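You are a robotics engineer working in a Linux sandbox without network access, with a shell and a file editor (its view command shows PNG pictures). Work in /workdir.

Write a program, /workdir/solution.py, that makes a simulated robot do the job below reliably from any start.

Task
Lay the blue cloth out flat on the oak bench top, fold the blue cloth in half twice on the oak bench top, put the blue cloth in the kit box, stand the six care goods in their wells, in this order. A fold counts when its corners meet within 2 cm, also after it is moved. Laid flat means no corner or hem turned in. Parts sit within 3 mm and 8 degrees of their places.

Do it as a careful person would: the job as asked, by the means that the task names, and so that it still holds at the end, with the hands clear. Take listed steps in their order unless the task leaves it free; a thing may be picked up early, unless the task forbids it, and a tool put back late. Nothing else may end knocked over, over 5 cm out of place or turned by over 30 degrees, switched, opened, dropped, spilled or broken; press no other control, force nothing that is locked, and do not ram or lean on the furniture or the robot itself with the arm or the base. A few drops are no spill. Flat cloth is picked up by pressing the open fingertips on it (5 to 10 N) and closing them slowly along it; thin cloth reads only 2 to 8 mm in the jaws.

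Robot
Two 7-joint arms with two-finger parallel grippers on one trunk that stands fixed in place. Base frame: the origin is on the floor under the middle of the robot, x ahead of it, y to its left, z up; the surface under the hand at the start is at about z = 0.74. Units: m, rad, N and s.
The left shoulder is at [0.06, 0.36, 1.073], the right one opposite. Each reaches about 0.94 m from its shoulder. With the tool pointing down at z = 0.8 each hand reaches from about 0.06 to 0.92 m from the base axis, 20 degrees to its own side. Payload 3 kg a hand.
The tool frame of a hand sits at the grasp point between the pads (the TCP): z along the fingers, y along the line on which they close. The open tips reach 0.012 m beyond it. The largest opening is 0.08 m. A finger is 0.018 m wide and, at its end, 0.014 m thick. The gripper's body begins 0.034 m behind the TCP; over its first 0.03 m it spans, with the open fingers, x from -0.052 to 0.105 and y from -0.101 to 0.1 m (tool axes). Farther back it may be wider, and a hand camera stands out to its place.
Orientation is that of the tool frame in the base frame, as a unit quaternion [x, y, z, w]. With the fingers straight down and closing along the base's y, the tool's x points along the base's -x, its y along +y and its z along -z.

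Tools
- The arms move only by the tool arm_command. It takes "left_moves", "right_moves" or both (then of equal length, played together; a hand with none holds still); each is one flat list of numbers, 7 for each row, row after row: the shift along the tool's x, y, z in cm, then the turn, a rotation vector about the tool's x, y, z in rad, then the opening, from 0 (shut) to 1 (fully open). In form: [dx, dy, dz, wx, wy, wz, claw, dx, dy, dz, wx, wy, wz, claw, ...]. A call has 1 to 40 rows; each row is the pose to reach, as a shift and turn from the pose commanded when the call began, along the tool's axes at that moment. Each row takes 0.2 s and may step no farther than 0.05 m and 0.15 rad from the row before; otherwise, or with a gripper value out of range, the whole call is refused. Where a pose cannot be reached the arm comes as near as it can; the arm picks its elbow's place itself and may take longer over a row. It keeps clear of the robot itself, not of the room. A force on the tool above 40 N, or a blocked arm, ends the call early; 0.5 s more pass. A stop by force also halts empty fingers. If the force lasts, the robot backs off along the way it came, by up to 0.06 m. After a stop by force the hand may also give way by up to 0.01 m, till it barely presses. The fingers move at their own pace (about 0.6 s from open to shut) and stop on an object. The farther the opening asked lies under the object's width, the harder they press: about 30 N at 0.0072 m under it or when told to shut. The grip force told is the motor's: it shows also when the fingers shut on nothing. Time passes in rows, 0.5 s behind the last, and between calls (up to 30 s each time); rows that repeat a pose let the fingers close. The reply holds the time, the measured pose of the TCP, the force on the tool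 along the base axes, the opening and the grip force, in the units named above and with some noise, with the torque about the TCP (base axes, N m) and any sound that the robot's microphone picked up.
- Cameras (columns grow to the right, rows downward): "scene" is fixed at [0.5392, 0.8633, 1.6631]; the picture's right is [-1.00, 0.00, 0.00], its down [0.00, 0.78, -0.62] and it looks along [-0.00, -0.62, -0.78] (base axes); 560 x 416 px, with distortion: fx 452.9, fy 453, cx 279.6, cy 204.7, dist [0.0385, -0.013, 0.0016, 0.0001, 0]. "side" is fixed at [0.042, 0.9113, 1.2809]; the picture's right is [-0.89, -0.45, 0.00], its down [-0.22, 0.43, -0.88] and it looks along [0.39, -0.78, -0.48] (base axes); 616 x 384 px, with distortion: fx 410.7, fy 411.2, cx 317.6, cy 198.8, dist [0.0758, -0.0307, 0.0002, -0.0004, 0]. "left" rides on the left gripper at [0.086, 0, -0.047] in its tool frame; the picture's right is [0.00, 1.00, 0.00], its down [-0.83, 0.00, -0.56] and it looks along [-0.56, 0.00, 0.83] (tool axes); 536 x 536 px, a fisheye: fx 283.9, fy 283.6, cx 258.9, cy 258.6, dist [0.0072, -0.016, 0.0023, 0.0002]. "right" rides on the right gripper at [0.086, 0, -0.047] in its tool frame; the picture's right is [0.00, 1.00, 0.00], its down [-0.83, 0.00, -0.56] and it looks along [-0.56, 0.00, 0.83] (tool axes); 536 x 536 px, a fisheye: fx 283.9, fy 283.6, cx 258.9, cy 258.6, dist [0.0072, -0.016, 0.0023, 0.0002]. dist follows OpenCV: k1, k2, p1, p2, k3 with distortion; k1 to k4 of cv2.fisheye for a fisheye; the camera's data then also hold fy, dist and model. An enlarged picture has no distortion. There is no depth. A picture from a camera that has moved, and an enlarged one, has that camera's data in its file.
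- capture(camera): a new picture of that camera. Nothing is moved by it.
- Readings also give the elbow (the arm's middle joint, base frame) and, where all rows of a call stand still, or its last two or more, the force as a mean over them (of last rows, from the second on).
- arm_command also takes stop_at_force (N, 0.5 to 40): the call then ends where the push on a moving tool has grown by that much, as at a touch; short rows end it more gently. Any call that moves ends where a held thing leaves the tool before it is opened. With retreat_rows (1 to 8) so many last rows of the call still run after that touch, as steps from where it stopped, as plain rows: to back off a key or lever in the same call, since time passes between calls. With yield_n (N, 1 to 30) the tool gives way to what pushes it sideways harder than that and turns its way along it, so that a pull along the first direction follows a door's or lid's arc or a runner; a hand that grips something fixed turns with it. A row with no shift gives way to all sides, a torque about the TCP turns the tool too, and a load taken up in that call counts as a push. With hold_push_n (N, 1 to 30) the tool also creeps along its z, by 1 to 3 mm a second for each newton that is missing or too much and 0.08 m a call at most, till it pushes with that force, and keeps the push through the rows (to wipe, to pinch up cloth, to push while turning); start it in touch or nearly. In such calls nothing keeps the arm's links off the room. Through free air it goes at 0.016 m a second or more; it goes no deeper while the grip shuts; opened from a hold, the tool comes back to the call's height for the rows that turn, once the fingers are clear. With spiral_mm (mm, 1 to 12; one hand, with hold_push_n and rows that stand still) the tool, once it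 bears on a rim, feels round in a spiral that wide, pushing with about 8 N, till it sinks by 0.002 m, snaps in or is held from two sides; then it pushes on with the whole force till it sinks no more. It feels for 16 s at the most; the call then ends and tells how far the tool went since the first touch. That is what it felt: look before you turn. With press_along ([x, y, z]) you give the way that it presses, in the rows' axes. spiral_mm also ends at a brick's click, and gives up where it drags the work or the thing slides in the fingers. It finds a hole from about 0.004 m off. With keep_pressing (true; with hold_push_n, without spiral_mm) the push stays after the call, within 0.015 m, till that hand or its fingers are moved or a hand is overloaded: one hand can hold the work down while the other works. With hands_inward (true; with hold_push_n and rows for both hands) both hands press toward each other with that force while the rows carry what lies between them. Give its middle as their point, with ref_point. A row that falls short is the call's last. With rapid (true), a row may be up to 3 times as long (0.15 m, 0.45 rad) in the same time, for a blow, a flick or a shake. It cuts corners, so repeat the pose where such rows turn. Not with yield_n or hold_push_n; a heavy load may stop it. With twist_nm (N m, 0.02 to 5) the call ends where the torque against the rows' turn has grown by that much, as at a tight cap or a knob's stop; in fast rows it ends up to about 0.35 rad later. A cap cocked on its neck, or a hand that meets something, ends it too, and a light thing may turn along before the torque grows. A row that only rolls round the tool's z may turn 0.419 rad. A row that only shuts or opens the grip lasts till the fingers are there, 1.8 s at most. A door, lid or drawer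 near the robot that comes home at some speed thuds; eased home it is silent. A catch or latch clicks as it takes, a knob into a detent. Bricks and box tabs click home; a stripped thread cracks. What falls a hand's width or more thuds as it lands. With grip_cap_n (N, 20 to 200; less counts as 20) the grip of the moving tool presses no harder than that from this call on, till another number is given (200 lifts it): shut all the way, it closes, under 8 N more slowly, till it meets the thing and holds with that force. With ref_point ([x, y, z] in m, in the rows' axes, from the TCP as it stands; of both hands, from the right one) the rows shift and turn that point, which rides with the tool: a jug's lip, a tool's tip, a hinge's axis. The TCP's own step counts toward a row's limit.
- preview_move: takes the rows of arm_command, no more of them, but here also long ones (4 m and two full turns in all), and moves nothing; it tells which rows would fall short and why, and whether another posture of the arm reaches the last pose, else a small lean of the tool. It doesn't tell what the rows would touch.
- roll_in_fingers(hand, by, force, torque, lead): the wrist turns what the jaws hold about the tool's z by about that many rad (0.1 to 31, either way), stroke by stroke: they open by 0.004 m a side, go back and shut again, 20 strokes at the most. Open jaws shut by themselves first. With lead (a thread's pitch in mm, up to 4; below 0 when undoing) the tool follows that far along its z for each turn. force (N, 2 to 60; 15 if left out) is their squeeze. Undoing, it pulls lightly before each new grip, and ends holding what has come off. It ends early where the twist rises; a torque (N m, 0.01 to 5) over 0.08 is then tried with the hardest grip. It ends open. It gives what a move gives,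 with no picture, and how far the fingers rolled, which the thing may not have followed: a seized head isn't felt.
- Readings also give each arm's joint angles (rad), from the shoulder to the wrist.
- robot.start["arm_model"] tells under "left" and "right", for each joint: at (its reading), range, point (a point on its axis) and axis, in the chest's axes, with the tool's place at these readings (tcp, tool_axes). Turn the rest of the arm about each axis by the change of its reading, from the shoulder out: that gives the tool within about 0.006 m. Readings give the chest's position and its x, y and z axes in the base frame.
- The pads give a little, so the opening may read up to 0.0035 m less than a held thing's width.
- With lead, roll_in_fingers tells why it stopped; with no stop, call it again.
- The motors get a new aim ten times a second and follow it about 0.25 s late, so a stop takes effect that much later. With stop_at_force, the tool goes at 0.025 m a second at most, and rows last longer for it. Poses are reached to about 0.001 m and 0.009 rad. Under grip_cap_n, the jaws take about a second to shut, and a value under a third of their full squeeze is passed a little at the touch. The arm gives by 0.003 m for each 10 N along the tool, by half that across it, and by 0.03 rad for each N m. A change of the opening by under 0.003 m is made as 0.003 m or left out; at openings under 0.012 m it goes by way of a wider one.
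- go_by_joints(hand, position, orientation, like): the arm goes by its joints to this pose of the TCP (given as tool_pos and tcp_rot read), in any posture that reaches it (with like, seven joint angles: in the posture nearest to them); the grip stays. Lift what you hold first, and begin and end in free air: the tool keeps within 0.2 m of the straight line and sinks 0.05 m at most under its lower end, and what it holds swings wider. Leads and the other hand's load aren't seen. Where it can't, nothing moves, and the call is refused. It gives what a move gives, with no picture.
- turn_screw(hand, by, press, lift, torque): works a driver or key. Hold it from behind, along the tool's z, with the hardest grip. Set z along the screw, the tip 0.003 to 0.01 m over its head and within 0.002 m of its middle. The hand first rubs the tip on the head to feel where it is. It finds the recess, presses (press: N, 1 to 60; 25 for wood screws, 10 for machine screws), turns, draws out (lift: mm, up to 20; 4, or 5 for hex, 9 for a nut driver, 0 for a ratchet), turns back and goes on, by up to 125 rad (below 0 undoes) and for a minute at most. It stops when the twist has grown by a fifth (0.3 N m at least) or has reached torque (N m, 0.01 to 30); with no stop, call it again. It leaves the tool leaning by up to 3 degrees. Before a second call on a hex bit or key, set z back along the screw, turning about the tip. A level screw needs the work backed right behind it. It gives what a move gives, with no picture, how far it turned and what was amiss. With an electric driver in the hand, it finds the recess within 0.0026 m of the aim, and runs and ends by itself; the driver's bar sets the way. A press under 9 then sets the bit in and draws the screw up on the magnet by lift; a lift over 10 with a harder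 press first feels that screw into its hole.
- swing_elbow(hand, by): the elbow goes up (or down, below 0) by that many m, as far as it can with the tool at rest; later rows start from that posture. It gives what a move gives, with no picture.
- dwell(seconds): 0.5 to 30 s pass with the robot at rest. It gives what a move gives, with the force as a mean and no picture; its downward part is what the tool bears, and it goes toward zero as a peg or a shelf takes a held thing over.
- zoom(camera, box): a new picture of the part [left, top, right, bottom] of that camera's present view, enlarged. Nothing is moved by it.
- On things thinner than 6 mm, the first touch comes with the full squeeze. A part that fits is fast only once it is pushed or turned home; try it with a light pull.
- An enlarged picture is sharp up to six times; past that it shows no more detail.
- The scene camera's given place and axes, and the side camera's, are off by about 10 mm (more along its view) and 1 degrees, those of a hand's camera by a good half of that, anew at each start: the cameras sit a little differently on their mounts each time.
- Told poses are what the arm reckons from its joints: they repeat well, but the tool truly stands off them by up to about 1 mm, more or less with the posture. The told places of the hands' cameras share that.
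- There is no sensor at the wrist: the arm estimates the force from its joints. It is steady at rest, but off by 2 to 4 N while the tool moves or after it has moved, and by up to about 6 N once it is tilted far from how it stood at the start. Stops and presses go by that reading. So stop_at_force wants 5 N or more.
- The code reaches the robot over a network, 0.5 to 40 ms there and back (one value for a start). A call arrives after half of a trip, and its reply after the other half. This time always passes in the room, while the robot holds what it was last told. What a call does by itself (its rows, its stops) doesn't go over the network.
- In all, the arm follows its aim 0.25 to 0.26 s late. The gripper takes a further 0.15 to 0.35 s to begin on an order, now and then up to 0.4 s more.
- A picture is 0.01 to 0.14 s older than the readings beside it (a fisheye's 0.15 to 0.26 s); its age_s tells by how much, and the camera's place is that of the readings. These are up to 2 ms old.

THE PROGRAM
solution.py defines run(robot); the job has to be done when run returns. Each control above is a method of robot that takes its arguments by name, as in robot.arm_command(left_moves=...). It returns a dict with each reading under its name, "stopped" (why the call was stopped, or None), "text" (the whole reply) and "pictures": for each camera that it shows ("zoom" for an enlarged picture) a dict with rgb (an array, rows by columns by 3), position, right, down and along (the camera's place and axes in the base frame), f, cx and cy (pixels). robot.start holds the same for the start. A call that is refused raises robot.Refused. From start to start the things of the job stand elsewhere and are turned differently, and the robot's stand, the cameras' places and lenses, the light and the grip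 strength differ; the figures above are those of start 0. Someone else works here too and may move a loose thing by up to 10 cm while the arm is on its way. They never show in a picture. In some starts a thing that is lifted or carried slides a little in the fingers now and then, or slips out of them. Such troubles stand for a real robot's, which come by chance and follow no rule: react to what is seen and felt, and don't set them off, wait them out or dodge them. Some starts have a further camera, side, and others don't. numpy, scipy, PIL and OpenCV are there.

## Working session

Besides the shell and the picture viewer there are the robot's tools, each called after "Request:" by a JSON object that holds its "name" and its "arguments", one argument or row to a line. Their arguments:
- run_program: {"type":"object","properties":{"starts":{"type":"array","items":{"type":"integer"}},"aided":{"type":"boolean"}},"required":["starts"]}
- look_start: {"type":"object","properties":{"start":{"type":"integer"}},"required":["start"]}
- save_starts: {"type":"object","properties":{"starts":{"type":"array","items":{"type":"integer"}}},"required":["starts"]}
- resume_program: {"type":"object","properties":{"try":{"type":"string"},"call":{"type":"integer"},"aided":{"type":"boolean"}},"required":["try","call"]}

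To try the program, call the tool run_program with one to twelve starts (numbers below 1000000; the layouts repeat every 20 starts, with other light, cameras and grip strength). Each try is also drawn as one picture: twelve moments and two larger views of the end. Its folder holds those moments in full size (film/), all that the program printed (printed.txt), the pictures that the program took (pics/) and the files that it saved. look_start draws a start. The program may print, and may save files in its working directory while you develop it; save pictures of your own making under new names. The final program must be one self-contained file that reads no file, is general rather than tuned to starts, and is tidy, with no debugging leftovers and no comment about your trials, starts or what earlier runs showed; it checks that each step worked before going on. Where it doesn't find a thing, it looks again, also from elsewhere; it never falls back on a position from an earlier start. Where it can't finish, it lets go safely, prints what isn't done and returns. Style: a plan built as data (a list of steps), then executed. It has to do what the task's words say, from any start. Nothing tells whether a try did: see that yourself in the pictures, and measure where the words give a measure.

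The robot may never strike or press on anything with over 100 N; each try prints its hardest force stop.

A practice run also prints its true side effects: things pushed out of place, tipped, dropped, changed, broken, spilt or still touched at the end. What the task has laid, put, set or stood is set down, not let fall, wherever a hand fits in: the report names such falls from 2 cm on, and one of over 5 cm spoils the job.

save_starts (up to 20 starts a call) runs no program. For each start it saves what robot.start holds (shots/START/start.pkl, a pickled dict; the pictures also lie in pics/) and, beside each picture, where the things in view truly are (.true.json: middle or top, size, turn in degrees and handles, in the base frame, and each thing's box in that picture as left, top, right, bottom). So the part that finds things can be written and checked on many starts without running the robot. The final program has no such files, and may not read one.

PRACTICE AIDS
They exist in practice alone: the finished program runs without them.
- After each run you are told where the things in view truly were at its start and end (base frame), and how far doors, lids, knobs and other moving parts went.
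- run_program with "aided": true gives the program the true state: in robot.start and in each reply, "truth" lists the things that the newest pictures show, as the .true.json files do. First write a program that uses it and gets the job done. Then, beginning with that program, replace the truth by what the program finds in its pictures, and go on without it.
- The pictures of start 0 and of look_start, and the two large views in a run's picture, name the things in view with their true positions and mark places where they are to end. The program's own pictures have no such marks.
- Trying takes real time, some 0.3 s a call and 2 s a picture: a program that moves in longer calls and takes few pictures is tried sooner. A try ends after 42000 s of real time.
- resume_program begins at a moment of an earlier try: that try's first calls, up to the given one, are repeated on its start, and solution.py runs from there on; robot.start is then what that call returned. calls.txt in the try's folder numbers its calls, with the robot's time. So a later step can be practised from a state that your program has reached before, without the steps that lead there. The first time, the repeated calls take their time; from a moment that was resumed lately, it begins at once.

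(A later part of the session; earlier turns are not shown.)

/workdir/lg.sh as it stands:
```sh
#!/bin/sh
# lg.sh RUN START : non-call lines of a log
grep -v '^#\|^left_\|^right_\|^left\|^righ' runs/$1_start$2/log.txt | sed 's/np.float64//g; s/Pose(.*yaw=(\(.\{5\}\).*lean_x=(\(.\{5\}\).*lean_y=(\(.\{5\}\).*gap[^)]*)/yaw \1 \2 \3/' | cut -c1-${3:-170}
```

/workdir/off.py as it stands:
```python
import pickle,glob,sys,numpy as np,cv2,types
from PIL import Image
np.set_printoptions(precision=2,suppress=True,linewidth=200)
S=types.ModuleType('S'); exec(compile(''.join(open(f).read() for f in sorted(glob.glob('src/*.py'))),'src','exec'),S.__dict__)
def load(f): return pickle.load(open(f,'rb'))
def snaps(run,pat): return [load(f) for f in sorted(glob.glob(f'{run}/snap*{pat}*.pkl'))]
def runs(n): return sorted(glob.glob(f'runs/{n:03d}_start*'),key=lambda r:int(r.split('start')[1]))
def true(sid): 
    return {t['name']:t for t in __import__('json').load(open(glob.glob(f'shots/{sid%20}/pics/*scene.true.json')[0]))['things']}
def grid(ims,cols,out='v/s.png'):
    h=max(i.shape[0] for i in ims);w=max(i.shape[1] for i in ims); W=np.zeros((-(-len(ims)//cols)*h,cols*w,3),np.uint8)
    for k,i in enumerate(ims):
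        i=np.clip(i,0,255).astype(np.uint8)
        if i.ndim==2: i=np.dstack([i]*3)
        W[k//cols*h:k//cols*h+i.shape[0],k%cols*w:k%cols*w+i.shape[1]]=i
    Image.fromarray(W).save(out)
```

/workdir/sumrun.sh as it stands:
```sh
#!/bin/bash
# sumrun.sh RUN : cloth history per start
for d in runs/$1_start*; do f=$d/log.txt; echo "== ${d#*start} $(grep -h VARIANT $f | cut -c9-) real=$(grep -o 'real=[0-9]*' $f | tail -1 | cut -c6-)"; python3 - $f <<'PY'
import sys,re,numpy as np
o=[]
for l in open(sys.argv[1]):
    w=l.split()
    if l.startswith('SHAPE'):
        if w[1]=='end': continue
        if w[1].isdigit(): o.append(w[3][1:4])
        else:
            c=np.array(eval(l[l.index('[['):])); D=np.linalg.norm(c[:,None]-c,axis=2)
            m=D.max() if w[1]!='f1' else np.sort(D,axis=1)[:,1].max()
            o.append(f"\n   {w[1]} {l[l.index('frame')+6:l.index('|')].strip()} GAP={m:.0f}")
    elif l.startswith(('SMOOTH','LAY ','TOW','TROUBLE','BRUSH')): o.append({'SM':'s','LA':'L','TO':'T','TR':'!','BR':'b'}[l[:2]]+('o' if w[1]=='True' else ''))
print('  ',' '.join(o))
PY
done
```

```bash
cd /workdir && grep -B3 'STOP' runs/060_start*/log.txt | grep -v 'stop_at_force' | grep -B3 'STOP' | sed 's/runs.060_start//; s/.log.txt//' | cut -c1-420 | grep -v '^--' | grep 'STOP' | head -40; grep -h TROUBLE runs/060_start*/log.txt | sort | uniq -c | cut -c1-200
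```

```text
60:#137  n=18 {'hold_push_n': 9} real=1894 clk=305.3 L=[0.5912, 0.1024, 0.7545, -2.31, 0.0018, 0.0008] F=[0.1, 1.0, 0.2] o=0.0053 g=0.5 e=0.2878 q3=0.227 R=[0.4484, -0.0573, 0.7529, 1.1505, 0.0039, 0.0049] F=[-0.8, -1.8, 1.6] o=0.0049 g=0.7 e=-0.231 q3=0.058 STOP stopped in row 11 (left hand): the held thing left the tool; the commanded pose is now the measured one
60:#210  n=10 {'hold_push_n': 30} real=2935 clk=466.2 L=[0.5256, 0.0825, 0.7546, -0.002, 0.008, -0.006] F=[0.1, -0.8, 3.1] o=0.0278 g=0.5 e=0.2799 q3=0.244 STOP stopped in row 7 (left hand): the held thing left the tool; the commanded pose is now the measured one
61:#271  n=10 {'hold_push_n': 30} real=3302 clk=585.7 L=[0.5478, 0.0795, 0.7542, -0.008, -0.002, 0.004] F=[-1.4, 0.5, 1.3] o=0.0597 g=0.5 e=0.2489 q3=0.077 STOP stopped in row 4 (left hand): the held thing left the tool; the commanded pose is now the measured one
63:#112  n=12  real=1205 clk=249.4 L=[0.4932, 0.162, 0.7535, -0.7688, -0.0026, -0.0011] F=[1.7, 0.6, 0.6] o=0.0 g=19.3 e=0.2672 q3=-0.012 R=[0.6296, 0.0308, 0.7577, 2.3728, -0.0034, -0.003] F=[-0.2, 0.4, -1.9] o=0.0 g=14.2 e=-0.2481 q3=0.375 STOP stopped in row 3 (left hand): the force on the tool passed its limit at 45 N (the readings are from after the stop); the commanded pose is now the measured one
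63:#118  n=18 {'hold_push_n': 9} real=1261 clk=261.2 L=[0.4399, 0.2327, 0.7548, -1.9318, -0.0095, 0.0032] F=[2.5, 0.1, -0.4] o=0.0343 g=0.1 e=0.2921 q3=-0.026 R=[0.4252, -0.0004, 0.7539, 1.6245, -0.0015, 0.0042] F=[-0.5, -0.8, -0.9] o=0.0384 g=0.1 e=-0.2501 q3=0.342 STOP stopped in row 5 (left hand): the force on the tool passed its limit at 62 N (the readings are from after the stop); the commanded pose is now the m
63:#225  n=12  real=2694 clk=519.3 L=[0.5098, 0.1536, 0.7536, -0.8011, -0.0023, -0.0055] F=[1.1, -0.4, 0.3] o=0.0 g=18.5 e=0.259 q3=-0.035 R=[0.6421, 0.0179, 0.7582, 2.3379, 0.0, 0.0] F=[0.7, -1.9, -1.2] o=0.0 g=17.4 e=-0.1958 q3=-0.014 STOP stopped in row 3 (left hand): the force on the tool passed its limit at 62 N (the readings are from after the stop); the commanded pose is now the measured one
64:#138  n=1  real=1930 clk=311.7 L=[0.6581, 0.132, 0.7793, -1.7549, -0.0054, 0.0033] F=[0.6, -1.0, 0.4] o=0.0019 g=25.5 e=0.284 q3=0.115 R=[0.6119, -0.0749, 0.7781, 1.267, 0.0016, 0.0012] F=[-2.0, -0.6, -1.8] o=0.0 g=17.8 e=-0.2712 q3=0.187 STOP stopped in row 1 (right hand): the held thing left the tool; the commanded pose is now the measured one
64:#151  n=15  real=2036 clk=333.4 L=[0.4796, 0.202, 0.8098, -1.1477, 0.0067, -0.0043] F=[-0.1, -2.0, 0.9] o=0.0022 g=25.5 e=0.3068 q3=0.042 R=[0.6728, 0.1423, 0.8048, 3.0834, 0.1497, -0.0144] F=[-0.9, 0.0, -1.8] o=0.0019 g=26.3 e=-0.1841 q3=0.354 STOP stopped in row 3 (right hand): the arm was blocked (forearm on the other arm); the commanded pose is now the measured one
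64:#211  n=1  real=2743 clk=466.0 L=[0.689, 0.2015, 0.7793, -1.5397, -0.0057, -0.0001] F=[-0.5, -1.3, 0.6] o=0.0 g=18.0 e=0.3398 q3=0.267 R=[0.6783, -0.0359, 0.7774, 1.4505, 0.007, -0.0018] F=[-1.4, -3.0, -1.8] o=0.002 g=26.0 e=-0.2551 q3=0.208 STOP stopped in row 1 (left hand): the held thing left the tool; the commanded pose is now the measured one
64:#254  n=1  real=3293 clk=565.0 L=[0.518, 0.2108, 0.7799, -1.6486, 0.0016, 0.0042] F=[-0.4, -3.0, -0.1] o=0.002 g=26.0 e=0.3211 q3=0.145 R=[0.5135, -0.0274, 0.7796, 1.4973, 0.0042, -0.0016] F=[-2.2, -1.9, -2.1] o=0.0 g=17.8 e=-0.268 q3=0.321 STOP stopped in row 1 (right hand): the held thing left the tool; the commanded pose is now the measured one
65:#70  n=1  real=725 clk=142.1 L=[0.4654, 0.3222, 0.7821, -1.3598, -0.0013, -0.0016] F=[-0.7, 3.6, -0.7] o=0.0 g=30.6 e=0.3181 q3=-0.182 R=[0.4573, 0.0643, 0.7803, 1.4661, 0.0043, 0.0012] F=[-3.0, -0.6, -0.7] o=0.0025 g=38.9 e=-0.2009 q3=0.152 STOP stopped in row 1 (left hand): the held thing left the tool; the commanded pose is now the measured one
65:#93  n=18 {'hold_push_n': 9} real=974 clk=188.6 L=[0.4273, 0.3315, 0.7523, -1.0472, 0.0, 0.0] F=[-2.5, 0.7, 7.7] o=0.0022 g=39.0 e=0.329 q3=-0.03 R=[0.5518, 0.1727, 0.7553, 1.8318, 0.0032, -0.0024] F=[-2.0, -0.6, 1.7] o=0.0023 g=38.2 e=-0.1518 q3=0.178 STOP stopped in row 12 (left hand): the force on the tool passed its limit at 57 N (the readings are from after the stop); the commanded pose is now the measured on
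65:#149  n=18 {'hold_push_n': 9} real=2375 clk=336.7 L=[0.4095, 0.2751, 0.7539, -0.034, -0.006, -0.0019] F=[-2.3, 2.4, 1.0] o=0.0153 g=0.0 e=0.3319 q3=0.031 R=[0.6354, 0.2323, 0.7572, 3.5407, 0.2773, 0.1175] F=[-1.5, -0.3, 2.0] o=0.0158 g=0.2 e=-0.146 q3=0.344 STOP stopped in row 9 (left hand): the force on the tool passed its limit at 51 N (the readings are from after the stop); the commanded pose is now the measure
65:#162  n=18 {'hold_push_n': 9} real=2461 clk=357.6 L=[0.438, 0.2899, 0.7543, -1.6104, 0.0001, 0.0057] F=[-1.4, -0.4, 0.6] o=0.038 g=0.1 e=0.303 q3=-0.079 R=[0.4682, 0.0598, 0.7556, 1.381, -0.0054, 0.0034] F=[-2.7, 0.2, 2.5] o=0.038 g=0.1 e=-0.2159 q3=0.279 STOP stopped in row 5 (left hand): the force on the tool passed its limit at 47 N (the readings are from after the stop); the commanded pose is now the measured 
66:#94  n=18 {'hold_push_n': 9} real=1128 clk=218.0 L=[0.6763, -0.0288, 0.7541, -2.7652, 0.009, -0.0044] F=[1.2, 0.2, 1.1] o=0.0046 g=0.3 e=0.2599 q3=0.489 R=[0.4597, -0.0317, 0.7557, -0.2291, 0.2914, -0.0679] F=[1.7, -2.5, 1.2] o=0.0053 g=1.1 e=-0.2179 q3=-0.035 STOP stopped in row 11 (left hand): the held thing left the tool; the commanded pose is now the measured one
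66:#224  n=10 {'hold_push_n': 30} real=3148 clk=521.1 L=[0.5246, 0.081, 0.7541, -0.014, 0.004, -0.0] F=[-1.5, -2.3, 2.9] o=0.0436 g=0.0 e=0.269 q3=0.192 STOP stopped in row 5 (left hand): the held thing left the tool; the commanded pose is now the measured one
68:#63  n=21  real=245 clk=90.7 R=[0.613, -0.2713, 0.9007, 0.2467, 0.0017, 0.0022] F=[0.4, -1.4, 0.3] o=0.0 g=16.1 e=-0.3439 q3=0.129 STOP stopped in row 21 (right hand): the held thing left the tool; the commanded pose is now the measured one
68:#95  n=18 {'hold_push_n': 9} real=764 clk=174.3 L=[0.4216, 0.3235, 0.7545, -0.7922, -0.0008, -0.0018] F=[-0.2, -0.2, 3.5] o=0.032 g=0.2 e=0.322 q3=-0.03 R=[0.5934, 0.1794, 0.7539, 2.362, 0.003, 0.0074] F=[1.1, -0.4, 0.3] o=0.03 g=0.2 e=-0.164 q3=0.34 STOP stopped in row 6 (left hand): the force on the tool passed its limit at 51 N (the readings are from after the stop); the commanded pose is now the measured one
68:#105  n=18 {'hold_push_n': 9} real=815 clk=192.8 L=[0.428, 0.3064, 0.7557, -1.2633, 0.0424, -0.1352] F=[-0.2, 0.7, 3.3] o=0.0359 g=0.1 e=0.367 q3=0.387 R=[0.5747, 0.1827, 0.754, 0.1822, 0.0098, 0.0029] F=[2.0, 0.0, 1.6] o=0.0343 g=0.1 e=-0.1439 q3=0.143 STOP stopped in row 5 (left hand): the force on the tool passed its limit at 55 N (the readings are from after the stop); the commanded pose is now the measured on
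69:#44  n=18 {'hold_push_n': 9} real=229 clk=71.9 L=[0.5432, 0.2789, 0.7568, -1.257, 0.0004, -0.0028] F=[-0.7, 0.0, 0.2] o=0.0116 g=0.0 e=0.3429 q3=0.098 R=[0.6167, 0.1197, 0.7539, 1.9262, 0.0028, 0.0005] F=[2.4, 0.5, 3.6] o=0.0078 g=0.2 e=-0.1509 q3=-0.04 STOP stopped in row 10 (left hand): the held thing left the tool; the commanded pose is now the measured one
69:#120  n=10 {'hold_push_n': 20} real=1176 clk=257.2 L=[0.5224, 0.0814, 0.7544, 0.012, 0.002, 0.0] F=[-2.6, 1.4, 3.4] o=0.0258 g=0.1 e=0.298 q3=0.346 STOP stopped in row 7 (left hand): the held thing left the tool; the commanded pose is now the measured one
69:#158  n=1  real=1757 clk=341.4 L=[0.5176, 0.2076, 0.781, -1.4066, 0.0018, -0.0041] F=[-0.7, -0.1, -0.5] o=0.0019 g=25.3 e=0.371 q3=0.456 R=[0.5679, 0.0044, 0.7808, 1.5991, 0.0, -0.0028] F=[1.5, -1.7, 1.0] o=0.0 g=19.8 e=-0.2271 q3=0.136 STOP stopped in row 1 (right hand): the held thing left the tool; the commanded pose is now the measured one
70:#91  n=18 {'hold_push_n': 9} real=970 clk=192.4 L=[0.4905, 0.1774, 0.7541, -1.6996, 0.0028, -0.0002] F=[0.5, 0.5, 0.0] o=0.0045 g=0.7 e=0.2759 q3=0.0 R=[0.5063, -0.0521, 0.7541, 1.8246, 0.0028, 0.0004] F=[-3.3, -0.6, 0.3] o=0.0059 g=0.1 e=-0.27 q3=0.276 STOP stopped in row 11 (right hand): the held thing left the tool; the commanded pose is now the measured one
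70:#161  n=18 {'hold_push_n': 9} real=1911 clk=357.1 L=[0.4646, 0.1941, 0.754, -1.7152, 0.0043, 0.0011] F=[0.6, -0.4, -1.1] o=0.0062 g=0.0 e=0.3072 q3=0.117 R=[0.4661, -0.0403, 0.7553, 1.5736, 0.0113, 0.0028] F=[-1.0, -0.2, 1.1] o=0.005 g=0.8 e=-0.2638 q3=0.286 STOP stopped in row 11 (right hand): the held thing left the tool; the commanded pose is now the measured one
70:#174  n=10  real=2080 clk=383.5 L=[0.4406, 0.1908, 0.758, -0.9899, -0.0035, 0.0019] F=[0.9, -0.2, 0.1] o=0.0 g=29.8 e=0.2629 q3=-0.087 R=[0.5447, 0.0331, 0.7538, 2.1517, 0.0027, 0.0008] F=[-3.2, -1.5, 0.3] o=0.0 g=30.2 e=-0.241 q3=0.333 STOP stopped in row 3 (right hand): the force on the tool passed its limit at 40 N (the readings are from after the stop); the commanded pose is now the measured one
70:#194  n=18 {'hold_push_n': 9} real=2292 clk=427.4 L=[0.6539, 0.1472, 0.754, -1.7024, 0.0055, -0.0032] F=[1.8, 1.6, 0.8] o=0.0064 g=0.0 e=0.2721 q3=0.026 R=[0.5933, -0.0717, 0.7541, 1.4505, -0.0012, 0.0043] F=[-1.4, -1.8, 2.6] o=0.0042 g=0.8 e=-0.2739 q3=0.223 STOP stopped in row 11 (left hand): the held thing left the tool; the commanded pose is now the measured one
70:#212  n=18 {'hold_push_n': 9} real=2553 clk=469.4 L=[0.6871, 0.1956, 0.754, -1.829, 0.0035, 0.0052] F=[-1.7, 0.4, -0.5] o=0.0056 g=2.2 e=0.2981 q3=0.049 R=[0.6542, -0.0458, 0.7545, 1.5637, 0.0042, -0.0014] F=[-2.6, -0.6, 1.0] o=0.0062 g=0.7 e=-0.265 q3=0.246 STOP stopped in row 11 (left hand): the held thing left the tool; the commanded pose is now the measured one
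72:#89  n=18 {'hold_push_n': 9} real=715 clk=156.8 L=[0.5033, 0.2505, 0.7543, -1.5071, 0.0028, 0.0001] F=[0.2, 0.8, 2.8] o=0.0039 g=9.5 e=0.286 q3=-0.108 R=[0.5208, -0.0005, 0.7546, 1.8902, 0.0123, 0.0034] F=[-0.3, -1.2, 1.1] o=0.0048 g=0.8 e=-0.2498 q3=0.291 STOP stopped in row 11 (right hand): the held thing left the tool; the commanded pose is now the measured one
72:#191  n=12  real=2364 clk=396.1 L=[0.6598, 0.1794, 0.7539, -2.2572, 0.0045, -0.0001] F=[0.8, 1.2, 1.8] o=0.0 g=26.2 e=0.3409 q3=0.314 R=[0.5377, 0.0327, 0.7568, 0.8826, -0.0027, 0.001] F=[0.3, 0.1, -1.2] o=0.0 g=28.4 e=-0.239 q3=0.323 STOP stopped in row 3 (left hand): the force on the tool passed its limit at 41 N (the readings are from after the stop); the commanded pose is now the measured one
72:#198  n=1  real=2510 clk=419.2 L=[0.5525, 0.2483, 0.7803, -1.6627, -0.0015, -0.0013] F=[0.8, -0.4, 2.0] o=0.002 g=36.4 e=0.3439 q3=0.187 R=[0.5426, 0.0235, 0.7781, 1.6387, 0.0014, 0.0015] F=[-0.5, 0.8, -1.8] o=0.0 g=19.5 e=-0.256 q3=0.382 STOP stopped in row 1 (right hand): the held thing left the tool; the commanded pose is now the measured one
77:#70  n=1  real=676 clk=135.1 L=[0.6023, 0.1969, 0.7791, -2.2814, -0.0018, -0.0008] F=[-0.5, 2.2, -0.3] o=0.0 g=19.7 e=0.29 q3=-0.01 R=[0.4513, 0.0334, 0.7794, 0.3885, -0.0027, 0.0035] F=[-2.2, -0.1, -0.2] o=0.0024 g=3.3 e=-0.2011 q3=0.047 STOP stopped in row 1 (left hand): the held thing left the tool; the commanded pose is now the measured one
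77:#197  n=18 {'hold_push_n': 9} real=2665 clk=423.5 L=[0.6132, 0.241, 0.755, -1.0105, -0.0027, -0.0008] F=[-1.0, 2.2, 2.7] o=0.0105 g=6.2 e=0.2791 q3=-0.145 R=[0.6049, 0.0848, 0.7555, 1.4986, 0.0057, -0.0002] F=[-2.1, 0.4, 2.6] o=0.0059 g=3.1 e=-0.217 q3=0.349 STOP stopped in row 11 (right hand): the held thing left the tool; the commanded pose is now the measured one
      1 TROUBLE while spreading the cloth: stopped on the way: stopped in row 3 (right hand): the arm was blocked (forearm on the other arm); the commanded pose is now the measured one
     16 TROUBLE while spreading the cloth: the cloth is not in the fingers
```

```bash
cd /workdir && ./sumrun.sh 053; grep -c 'passed its limit' runs/053_start*/log.txt; grep -h TROUBLE runs/053_start*/log.txt | sort | uniq -c | cut -c1-200; diff src_053/g_cloth.py src/g_cloth.py | grep '^<'
```

```text
== 60 turns=1 real=5363
   .24 T .22 L .36 L .36 L .66 L .77 L .78 L .81 L ! .77 L .81 L ! .77 L .84 s .88 s .82 L .80 L .85 L .80 s .77 To .37 L .69 L .67 L .86 s .75 L .82 L ! .78 L .86 s .82 L .46 L .64
== 61 turns=1 real=5387
   .24 L .47 L .45 L .61 L .70 L .70 L .71 L .84 s .76 L .77 L .82 s .76 L .85 s .83 s .92 s .96 
   f1 [144 291] miss 5 GAP=5 
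   f2 [145 147] miss 6 GAP=9 
   turn [150 153] miss 15 GAP=25 
   turn [149 153] miss 12 GAP=18 
   turn [150 158] miss 17 GAP=30 
   turn [148 156] miss 14 GAP=19 
   turn [149 158] miss 17 GAP=30 .26 L .29 L .31 L .37 L .37
== 62 turns=1 real=5146
   .24 L .77 L .90 s .90 s .89 s .87 L .90 s .87 L .95 s .81 s .87 L .93 s .87 L .91 s .73 L .85 s .84 s .91 s .72 L .84 s .80 s .86 L .82 s .69 To .39 L .46 L .69 L .46 L .64 L .69 L .69 To .29 L .50 L .49
== 63 turns=3 real=5388
   .23 L .46 L .38 L .49 L ! .47 L ! .42 To .19 L .52 L .61 L .65 L .50 L .73 L .92 s .84 s .90 s .85 L .86 s .79 L .85 s .81 s .90 s .81 L .88 s .81 L .85 s .84 s .91 s .82 L .86 s .81 s .91 s .84 L ! .82 s .77 L .85 s .79 L .85
== 64 turns=3 real=5121
   .29 L .60 L .28 L .36 L .35 L .39 To .18 L .21 L .36 L .37 L .35 L .39 L ! .38 To .25 L .24 L .31 L .28 L .38 L .58 L .48
== 65 topple=3 real=4438
   .31
== 66 turns=1 real=5404
   .23 L .60 L .80 L .85 s .85 s .93 s .94 
   f1 [144 288] miss 7 GAP=6 
   f2 [148 151] miss 10 GAP=29 
   turn [148 208] miss 44 GAP=88 .28 L .33 L .50 L .87 s .91 s .95 
   f1 [142 288] miss 7 GAP=7 
   f2 [146 155] miss 14 GAP=28 
   turn [151 182] miss 46 GAP=98 .25 L .30 L .57 L .29 T .25 L ! .25 L .34 L .67 L .73 L .93 s .93 s .95 
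   f1 [143 293] miss 9 GAP=10 
   f2 [149 151] miss 10 GAP=29 .25
== 68 turns=1 real=5378
   .29 T .27 L .66 L .72 L .88 L .89 s .72 L .88 L .89 L .84 L .84 L .89 s .71 L .93 s .86 s .94 s .85 L .89 s .84 s .92 L .87 s .85 To .32 L .41 L .65 L .68 L .63 L .44 L ! .42 To .27 L .59
== 69 turns=3 real=5122
   .29 L .36 L .76 L ! .72 L ! .72 L .89 s .97 s .97 
   f1 [145 291] miss 5 GAP=7 
   f2 [149 149] miss 6 GAP=18 
   turn [170 234] miss 63 GAP=146 .33 L .63 L .90 s .65 L ! .65 L ! .71 L ! .68 L .92 s .77 L .91 s .89 s .96 s .91 s .95 L .79 L .85 s .82 s .90 s .85 L .83 s .92 s .94 
   f1 [146 291] miss 8 GAP=9 .44 L .46 L .51 L .50 L .51
== 70 turns=3 real=5135
   .28 L .43 L .78 L .76 L .77 L .78 L ! .77 L .87 s .84 s .90 s .90 s .97 
   f1 [145 290] miss 6 GAP=4 
   f2 [149 155] miss 10 GAP=30 
   turn [170 196] miss 52 GAP=103 .29 L .37 L .57 L .81 L .88 L .88 s .88 s .90 s .87 L .91 s .86 s .96 s .87 L .86 s .87 s .96 s .87 L .89 s .83 s .91 s .83 L .82 s .80 s .89
== 72 turns=3 real=5383
   .32 T .31 L .85 s .88 s .86 L .82 s .94 s .94 s .98 s .95 L .89 s .89 s .01 
   f1 [145 295] miss 6 GAP=4 
   f2 [148 157] miss 10 GAP=27 
   turn [152 177] miss 37 GAP=77 .25 L .47 L .95 s .96 s .99 
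   f1 [146 295] miss 5 GAP=6 
   f2 [159 160] miss 19 GAP=43 
   turn [158 216] miss 66 GAP=68 .30 L .45 L .35 L .61 T .30 L .29 L .29 L .39 L .40 L .44
== 77 topple=2 real=11046
   .26
runs/053_start60/log.txt:0
runs/053_start61/log.txt:0
runs/053_start62/log.txt:0
runs/053_start63/log.txt:0
runs/053_start64/log.txt:1
runs/053_start65/log.txt:1
runs/053_start66/log.txt:2
runs/053_start68/log.txt:1
runs/053_start69/log.txt:0
runs/053_start70/log.txt:1
runs/053_start72/log.txt:1
runs/053_start77/log.txt:0
      1 TROUBLE while spreading the cloth: stopped on the way: stopped in row 2 (left hand): the arm was blocked (arm near the other arm); the commanded pose is now the measured one
     12 TROUBLE while spreading the cloth: the cloth is not in the fingers
      2 TROUBLE while spreading the cloth: the left hand fell short
<     def pinch(self, poses, drifts=None, force=7):
<         """Presses lightly on the cloth while the hands slide and the fingers open to this gap; then lifts them."""
<                    for h, p in poses.items()}, lead=3, rest=2, hold_push_n=5)
<         self.strokes = []           # their directions, since the cloth was last laid down
<         self.held = []              # the places at which it was let go then
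<     def spread(self, rounds=40):
<         self.strokes, self.held, self.largest, self.stalls = [], [], 0.0, 0
<         for done in range(rounds):
<                 if len(self.strokes) >= 2 and shape.is_flat(0.011 + 0.0004 * min(done, 15)):
<                 if shape.is_nearly_square() and len(self.strokes) < (4 if shape.share > 0.89 else 2):
<         self.largest, self.strokes = max(self.largest, shape.share), []
<         square, doubled = shape.is_nearly_square(), shape.share < 0.65
<         over = square and shape.share > 0.88 and max(tip.short for tip in shape.tips()) > BLUNT
<         poses = not stuck and self.best_pair(shape, self.held if square or self.stalls > doubled else [],
<                                              deep=doubled and self.stalls % 2)
<             self.held = [xy_of(self.arms.pose(hand)) for hand in HANDS]
<             self.largest, self.stalls, self.held = 0.0, 0, []
<     def best_pair(self, shape, shunned, deep):
<         """The poses for the two vertices that are most worth holding, or None."""
<         dislike = 0.9 + 0.25 * max(self.stalls - 1, 0)
<         pairs = [(pair_merit(shape, a, b) - dislike * sum(norm(v.xy - xy) < 0.08 for v in (a, b) for xy in shunned), a, b)
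<                  if norm(a.xy - b.xy) > 0.13 and abs(wrap(heading(a.xy - b.xy) - np.pi / 2)) < (1.62 if shunned else 1.45)]
<         best = (max((pair[0] for pair in pairs), default=0) - 1.5 - dislike * len(shunned), None)
<             spots = [spot_at(a, deep), spot_at(b, deep)]
<             best = max(best, (merit - 0.5 * cost - 0.2 * abs(turn), poses), key=lambda option: option[0])
<         middle, end = middle_of(poses), self.room.work + way * (CLOTH_SIDE / 2 - 0.03)
<         end[1] += max(0.0, arms.span() - 0.25) * 0.7
<         slope = ((0, 0.29), (0.35, 0.235), (0.92, 0.035), (1, 0.03 if over else TOUCH_Z - BENCH_Z))
<         arms.go(cloth.carry(poses, [(start + (end - start) * k, height, turn) for k, height in slope], arms.span()),
<                 step=0.035)
<             cloth.press_and_slide({h: 0.015 * way + [0, give[h]] for h in HANDS}, PINCH_GAP)
<             again = sum(abs(across @ way) > 0.3 for way in self.strokes)
<             return max(end.short for end in ends) - 0.2 * norm(across) - again * (0.012 + (len(self.strokes) == 1))
<         tips = [Tip(tip.xy - tip.short * tip.outward, tip.outward, tip.short) if tip.short > BLUNT
<                 else Tip(corner.xy, tip.outward, 0.0) for tip, corner in zip(shape.tips(), shape.corners)]
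<         ends = dict(zip(HANDS, max((sorted(tips[i::2], key=lambda tip: -tip.xy[1]) for i in (0, 1)), key=need)))
<         across = ends["left"].xy - ends["right"].xy
<         outward = {h: SIDE[h] * across / norm(across) for h in HANDS}
<         self.strokes.append(outward["left"])
<         depth = {h: max(0.05, end.short + 0.03) for h, end in ends.items()}
<         poses = self.cloth.pinch_pair([(ends[h].xy - depth[h] * outward[h], heading(across), 0.0) for h in HANDS], SWINGS)[1]
<         self.cloth.come_down(poses)
<         self.arms.go({h: [shifted(p, reach * outward[h], -0.002) for reach in (0, depth[h] - (0.014 if ends[h].short else 0.021))]
<                       for h, p in poses.items()}, step=0.008)
<         slack = max(CLOTH_SIDE * np.sqrt(2) - norm(across) - sum(end.short for end in ends.values()), 0.0)
<         self.cloth.press_and_slide({h: outward[h] * min(slack / 2 + 0.003 + 1.5 * ends[h].short, 0.045) for h in HANDS}, 0.0)
< 
< 
< def spot_at(vertex, deep):
<     """Where to pinch a vertex of the outline, the heading of the ridge, and the opening. A deep pinch takes one layer."""
<     inset = 0.055 if deep else np.clip(0.027 / np.tan(vertex.angle / 2), 0.02, 0.035)
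<     return vertex.xy + inset * unit(vertex.inward), vertex.inward, PINCH_GAP
< 
<     def neaten(self, turns=5):
<         """Hangs the pack by its fold and lays it down the other way up, until its plies are in line."""
<         cloth = self.cloth
<         for done in range(turns):
<             xy, way = scoop_spot(cloth.shape, TO_THE_RIGHT)
<             pose = cloth.pinch_one("left", xy, heading(way) + np.pi / 2, SCOOP_GAP)["left"]
<             yaw = wrap(pose.yaw + np.pi + heading(TO_THE_RIGHT) - heading(way), middle_yaw("left", xy))
<             self.lay_pack(self.scoop("left", pose, way), [(xy - 0.05 * way, 0.10, 0), (xy - 0.10 * way, 0.17, 0)],
<                           yaw - pose.yaw, 0.26)
<             if cloth.shape.is_oblong(CLOTH_SIDE / 2, CLOTH_SIDE / 2, 0.006 + 0.0004 * done):
<                 return
<         raise Trouble("the corners do not meet")
```

```bash
cd /workdir && cat t27.py; ./lg.sh 060 63 150 | grep -v '^hold\|^found\|^slide\|^pick\|^release' | head -120; ls runs/060_start63 | head -80 | tr '\n' ' '
```

```text
from off import *
# t27.py cols px run/start:n,n : crops round the cloth
cols=int(sys.argv[1]); N=int(sys.argv[2]); ims=[]
for a in sys.argv[3:]:
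    r,_,ns=a.partition(':'); run=f'runs/{r.replace("/","_start")}'
    for n in ns.split(','):
        f=glob.glob(run+f'/snap{int(n):03d}*.pkl')[0]; d=load(f); pic=d['pic']; p=np.ascontiguousarray(pic['rgb'])
        q=p.astype(int); m=S.largest_blob((q[...,2]>q[...,0]+35)&(q[...,1]>q[...,0]+18)); ys,xs=np.nonzero(m); cx,cy=(xs.min()+xs.max())/2,(ys.min()+ys.max())/2; h=max(np.ptp(xs),np.ptp(ys))*.65+8
        k=N/2/h; M=np.array([[k,0,N/2-k*cx],[0,k,N/2-k*cy]]); p=cv2.warpAffine(p,M,(N,N),flags=cv2.INTER_CUBIC)
        if d['cloth'] and d['mount'] is not None:
            for u in S.View(pic,d['mount']).pixels(np.array(d['cloth']['own_corners'])): cv2.circle(p,tuple(np.int32(M@np.r_[u,1]).tolist()),3,(255,0,0),-1)
        cv2.putText(p,f'{r}:{n}',(4,14),0,.5,(255,255,0),1); ims.append(p)
grid(ims,cols)
VARIANT k=4,limit=55
STEP look over the bench call 0
edges [ 0.3422  1.0384 -0.5894  0.6086] bay [ 0.6055 -0.1702] work [0.55   0.1183]
STEP get the pink polish jar out of the cloth's way call 25
STEP get the green silk reel out of the cloth's way call 43
STEP get the purple pearl vial out of the cloth's way call 43
STEP get the yellow wax stick out of the cloth's way call 43
STEP get the red dusting brush out of the cloth's way call 43
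STEP get the teal wash bottle out of the cloth's way call 43
STEP lay the cloth out flat call 43
SHAPE 0 area 0.23 frame [154 196] miss 52 | open 0.25 top 0.796 [ 83  83 175 170 164 139] [[-90, 10], [-14, -25], [47, -80], [58, 94]]
TOW False [array([ 0.5766,  0.3606,  0.758 , -1.6803])]
SHAPE 1 area 0.248 frame [171 191] miss 51 | open 0.26 top 0.78 [ 73  63 188 183 129 155] [[-78, -17], [-7, -29], [40, -71], [46, 117]]
LAY False 0 [array([ 0.5608,  0.1856,  0.758 , -2.7903]), array([0.4649, 0.0983, 0.758 , 0.7315])]
SHAPE 2 area 0.706 frame [260 286] miss 76 | open 0.71 top 0.766 [143 264 228 244 353 263] [[-108, -122], [35, -118], [150, 120], [-78, 120]]
LAY False 0 [array([ 0.6199,  0.2029,  0.758 , -1.8428]), array([0.5469, 0.0138, 0.758 , 0.7021])]
SHAPE 3 area 0.942 frame [281 287] miss 23 [270 262 268 271] [364 393] | open 0.94 top 0.754 [266 273 274 272 398 369] [[-129, -150], [136, -123], [13
BRUSH 22 0 [array([ 0.517 ,  0.1335,  0.758 , -0.7397]), array([0.6574, 0.0054, 0.758 , 2.4019])]
SHAPE 4 area 0.945 frame [282 287] miss 22 [270 264 268 271] [365 393] | open 0.95 top 0.754 [267 274 275 271 398 370] [[-130, -149], [136, -124], [13
BRUSH 23 1 [array([ 0.5187,  0.1356,  0.758 , -0.7347]), array([0.6597, 0.0082, 0.758 , 2.4069])]
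SHAPE 5 area 0.861 frame [279 280] miss 40 [272 238 252 269] [345 383] | open 0.85 top 0.755 [240 257 272 272 386 349] [[-118, -149], [120, -115], [13
LAY False 0 [array([ 0.4553,  0.1994,  0.758 , -1.5757]), array([ 0.4689, -0.0316,  0.758 ,  1.726 ])]
SHAPE 6 area 0.923 frame [280 289] miss 25 [284 266 262 250] [356 394] | open 0.93 top 0.754 [269 269 242 272 401 340] [[-144, -146], [125, -123], [13
BRUSH 15 0 [array([ 0.4984,  0.1639,  0.758 , -0.7854]), array([0.6328, 0.0295, 0.758 , 2.3562])]
SHAPE 7 area 0.931 frame [282 288] miss 27 [285 267 264 250] [357 395] | open 0.93 top 0.754 [269 270 242 271 401 340] [[-144, -146], [125, -124], [13
BRUSH 20 1 [array([ 0.4928,  0.1628,  0.758 , -0.7723]), array([0.6289, 0.0302, 0.758 , 2.3693])]
SHAPE 8 area 0.931 frame [282 288] miss 27 [282 266 266 250] [357 395] | open 0.93 top 0.754 [268 270 242 271 400 340] [[-144, -146], [124, -124], [13
LAY True 0 [array([ 0.4383,  0.2342,  0.758 , -1.932 ]), array([ 0.4247, -0.0011,  0.758 ,  1.6236])]
TROUBLE while spreading the cloth: the cloth is not in the fingers
SHAPE 9 area 0.918 frame [277 291] miss 27 [278 260 267 247] [353 392] | open 0.92 top 0.754 [262 272 240 267 397 336] [[-142, -143], [120, -125], [13
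BRUSH 18 0 [array([ 0.4965,  0.1651,  0.758 , -0.8   ]), array([0.6289, 0.0288, 0.758 , 2.3416])]
SHAPE 10 area 0.92 frame [278 289] miss 27 [281 259 267 246] [354 391] | open 0.92 top 0.754 [263 272 240 267 397 337] [[-142, -143], [121, -125], [13
BRUSH 21 1 [array([ 0.4919,  0.1626,  0.758 , -0.7858]), array([0.6262, 0.0282, 0.758 , 2.3557])]
SHAPE 11 area 0.919 frame [278 285] miss 23 [259 264 251 280] [389 356] | open 0.92 top 0.754 [264 268 244 268 396 341] [[-143, -142], [121, -125], [1
LAY False 1 [array([ 0.6374,  0.2391,  0.758 , -1.4776]), array([0.6307, 0.0208, 0.758 , 1.2618])]
SHAPE 12 area 0.958 frame [284 288] miss 23 [284 262 269 252] [363 392] | open 0.96 top 0.753 [267 273 251 269 399 349] [[-132, -152], [133, -118], [1
BRUSH 25 0 [array([ 0.5174,  0.1339,  0.758 , -0.7208]), array([0.6601, 0.0085, 0.758 , 2.4208])]
SHAPE 13 area 0.959 frame [285 288] miss 24 [283 263 269 252] [363 392] | open 0.96 top 0.753 [268 274 251 269 399 351] [[-132, -152], [134, -119], [1
BRUSH 27 1 [array([ 0.517 ,  0.1341,  0.758 , -0.7185]), array([0.6601, 0.009 , 0.758 , 2.423 ])]
SHAPE 14 area 0.857 frame [277 286] miss 43 | open 0.86 top 0.757 [238 251 252 265 385 323] [[-116, -154], [117, -104], [125, 147], [-125, 111]]
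BRUSH 10 0 [array([ 0.4527,  0.1973,  0.758 , -0.7252]), array([0.5949, 0.0713, 0.758 , 2.4164])]
SHAPE 15 area 0.909 frame [282 287] miss 35 [286 249 254 252] [348 388] | open 0.92 top 0.754 [252 258 256 262 393 331] [[-125, -152], [124, -108], [1
BRUSH 19 1 [array([ 0.4477,  0.1938,  0.758 , -0.7313]), array([0.5892, 0.0669, 0.758 , 2.4103])]
SHAPE 16 area 0.878 frame [273 281] miss 24 [275 253 260 243] [348 380] | open 0.88 top 0.753 [254 265 246 252 386 331] [[-123, -148], [129, -111], [1
LAY True 2 [array([ 0.445 ,  0.1998,  0.758 , -2.2208]), array([ 0.4621, -0.0217,  0.758 ,  1.6824])]
SHAPE 17 area 0.72 frame [222 286] miss 20 | open 0.72 top 0.767 [182 266 192 236 339 284] [[79, -142], [-100, -108], [-80, 158], [101, 93]]
LAY False 3 [array([ 0.5139,  0.2641,  0.758 , -1.6443]), array([0.4967, 0.0341, 0.758 , 1.3997])]
SHAPE 18 area 0.925 frame [280 287] miss 20 [259 276 236 269] [364 373] | open 0.92 top 0.755 [262 273 229 259 367 355] [[129, -135], [-133, -131], [-
BRUSH 22 0 [array([ 0.5636,  0.1483,  0.758 , -2.3506]), array([0.43  , 0.0132, 0.758 , 0.791 ])]
SHAPE 19 area 0.933 frame [281 287] miss 20 | open 0.93 top 0.755 [270 280 229 259 367 365] [[131, -134], [-139, -136], [-111, 144], [117, 126]]
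LAY False 4 [array([ 0.6372,  0.0046,  0.758 , -2.968 ]), array([ 0.4175,  0.0018,  0.758 , -0.262 ])]
SHAPE 20 area 0.859 frame [273 288] miss 28 | open 0.87 top 0.766 [246 234 253 257 385 311] [[137, 139], [106, -106], [-126, -143], [-118, 110]]
BRUSH 17 0 [array([ 0.4499,  0.2066,  0.758 , -0.7934]), array([0.5832, 0.0712, 0.758 , 2.3481])]
SHAPE 21 area 0.868 frame [274 289] miss 27 [271 231 277 270] [361 381] | open 0.87 top 0.766 [246 234 268 269 385 332] [[141, 135], [110, -110], [-12
BRUSH 18 0 [array([ 0.5097,  0.1543,  0.758 , -0.7981]), array([0.6424, 0.0183, 0.758 , 2.3435])]
SHAPE 22 area 0.865 frame [271 285] miss 27 [271 228 276 266] [359 378] | open 0.87 top 0.766 [246 243 269 268 385 340] [[137, 136], [118, -110], [-12
BRUSH 27 1 [array([ 0.5099,  0.1606,  0.758 , -0.7763]), array([0.6455, 0.0274, 0.758 , 2.3653])]
SHAPE 23 area 0.917 frame [281 287] miss 19 [272 264 261 272] [386 370] | open 0.93 top 0.757 [262 255 268 272 375 372] [[131, 137], [133, -125], [-12
SMOOTH [6, 3, 6, 0] [array([ 0.6591,  0.197 ,  0.758 , -2.3034]), array([0.485 , 0.0035, 0.758 , 0.8382])]
SHAPE 24 area 0.926 frame [281 295] miss 24 [272 277 262 272] [367 399] | open 0.93 top 0.757 [264 269 270 272 404 355] [[139, 146], [131, -118], [-13
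SMOOTH [4, 3, 8, 3] [array([ 0.4765,  0.1902,  0.758 , -0.7178]), array([0.6707, 0.0206, 0.758 , 2.4238])]
SHAPE 25 area 0.933 frame [284 291] miss 17 [269 278 265 276] [392 377] | open 0.94 top 0.756 [266 268 268 274 383 378] [[133, 139], [138, -127], [-13
LAY False 5 [array([ 0.4642,  0.2114,  0.758 , -1.5708]), array([ 0.4774, -0.0174,  0.758 ,  1.7678])]
SHAPE 26 area 0.869 frame [283 284] miss 47 [277 278 266 219] [349 385] | open 0.88 top 0.759 [268 277 281 200 391 331] [[103, 150], [133, -117], [-14
BRUSH 14 0 [array([ 0.5469,  0.1517,  0.758 , -2.2563]), array([0.4266, 0.0046, 0.758 , 0.8853])]
SHAPE 27 area 0.87 frame [283 284] miss 47 [275 280 266 221] [350 384] | open 0.88 top 0.759 [268 277 280 200 390 331] [[103, 150], [133, -118], [-142
BRUSH 11 0 [array([ 0.5085,  0.1441,  0.758 , -0.6918]), array([0.6549, 0.0229, 0.758 , 2.4498])]
SHAPE 28 area 0.871 frame [284 285] miss 46 [275 280 269 220] [351 385] | open 0.88 top 0.759 [268 272 280 200 390 328] [[105, 150], [130, -118], [-14
BRUSH 14 1 [array([ 0.548 ,  0.15  ,  0.758 , -2.2607]), array([0.4271, 0.0035, 0.758 , 0.8809])]
SHAPE 29 area 0.878 frame [283 284] miss 50 [284 279 267 216] [346 391] | open 0.89 top 0.758 [268 273 281 204 398 323] [[108, 153], [129, -115], [-14
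LATE
SHAPE end | open 0.89 top 0.758 [268 273 281 204 398 323] [[108, 153], [129, -115], [-141, -158], [-94, 120]]
calls.txt film film.png log.txt pics printed.txt snap001_see_look-the-bench_left.pkl snap002_see_look-the-bench_right.pkl snap003_see_look-the-bench_left.pkl snap004_see_look-the-bench_right.pkl snap005_see_look-the-bench_left.pkl snap006_see_look-the-bench_right.pkl snap007_see_look-the-bench_left.pkl snap008_see_look-the-bench_right.pkl snap009_see_look-the-bench_right.pkl snap010_see_look-the-bench_right.pkl snap011_see_look-the-bench_right.pkl snap012_see_look-the-bench_right.pkl snap013_see_get-pink-way_right.pkl snap014_see_get-pink-way_right.pkl snap015_see_get-pink-way_right.pkl snap016_see_get-pink-way_right.pkl snap017_see_lay-cloth-flat_left.pkl snap018_see_lay-cloth-flat_left.pkl snap019_see_lay-cloth-flat_left.pkl snap020_see_lay-cloth-flat_left.pkl snap021_see_lay-cloth-flat_left.pkl snap022_see_lay-cloth-flat_left.pkl snap023_see_lay-cloth-flat_left.pkl snap024_see_lay-cloth-flat_left.pkl snap025_see_lay-cloth-flat_left.pkl snap026_see_lay-cloth-flat_left.pkl snap027_see_lay-cloth-flat_left.pkl snap028_see_lay-cloth-flat_left.pkl snap029_see_lay-cloth-flat_left.pkl snap030_see_lay-cloth-flat_left.pkl snap031_see_lay-cloth-flat_left.pkl snap032_see_lay-cloth-flat_left.pkl snap033_see_lay-cloth-flat_left.pkl snap034_see_lay-cloth-flat_left.pkl snap035_see_lay-cloth-flat_left.pkl snap036_see_lay-cloth-flat_left.pkl snap037_see_lay-cloth-flat_left.pkl snap038_see_lay-cloth-flat_left.pkl snap039_see_lay-cloth-flat_left.pkl snap040_see_lay-cloth-flat_left.pkl snap041_see_lay-cloth-flat_left.pkl snap042_see_lay-cloth-flat_left.pkl snap043_see_lay-cloth-flat_left.pkl snap044_see_lay-cloth-flat_left.pkl snap045_see_lay-cloth-flat_left.pkl snap046_see_lay-cloth-flat_left.pkl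 snap047_see_lay-cloth-flat_scene.pkl solution.py 
```

```bash
cd /workdir && python3 t27.py 5 300 060/63:20,21,22,23,24,25,26,27,28,29,30,31,32,33,34,35,36,37,38,39
```

```text
(no output)
```

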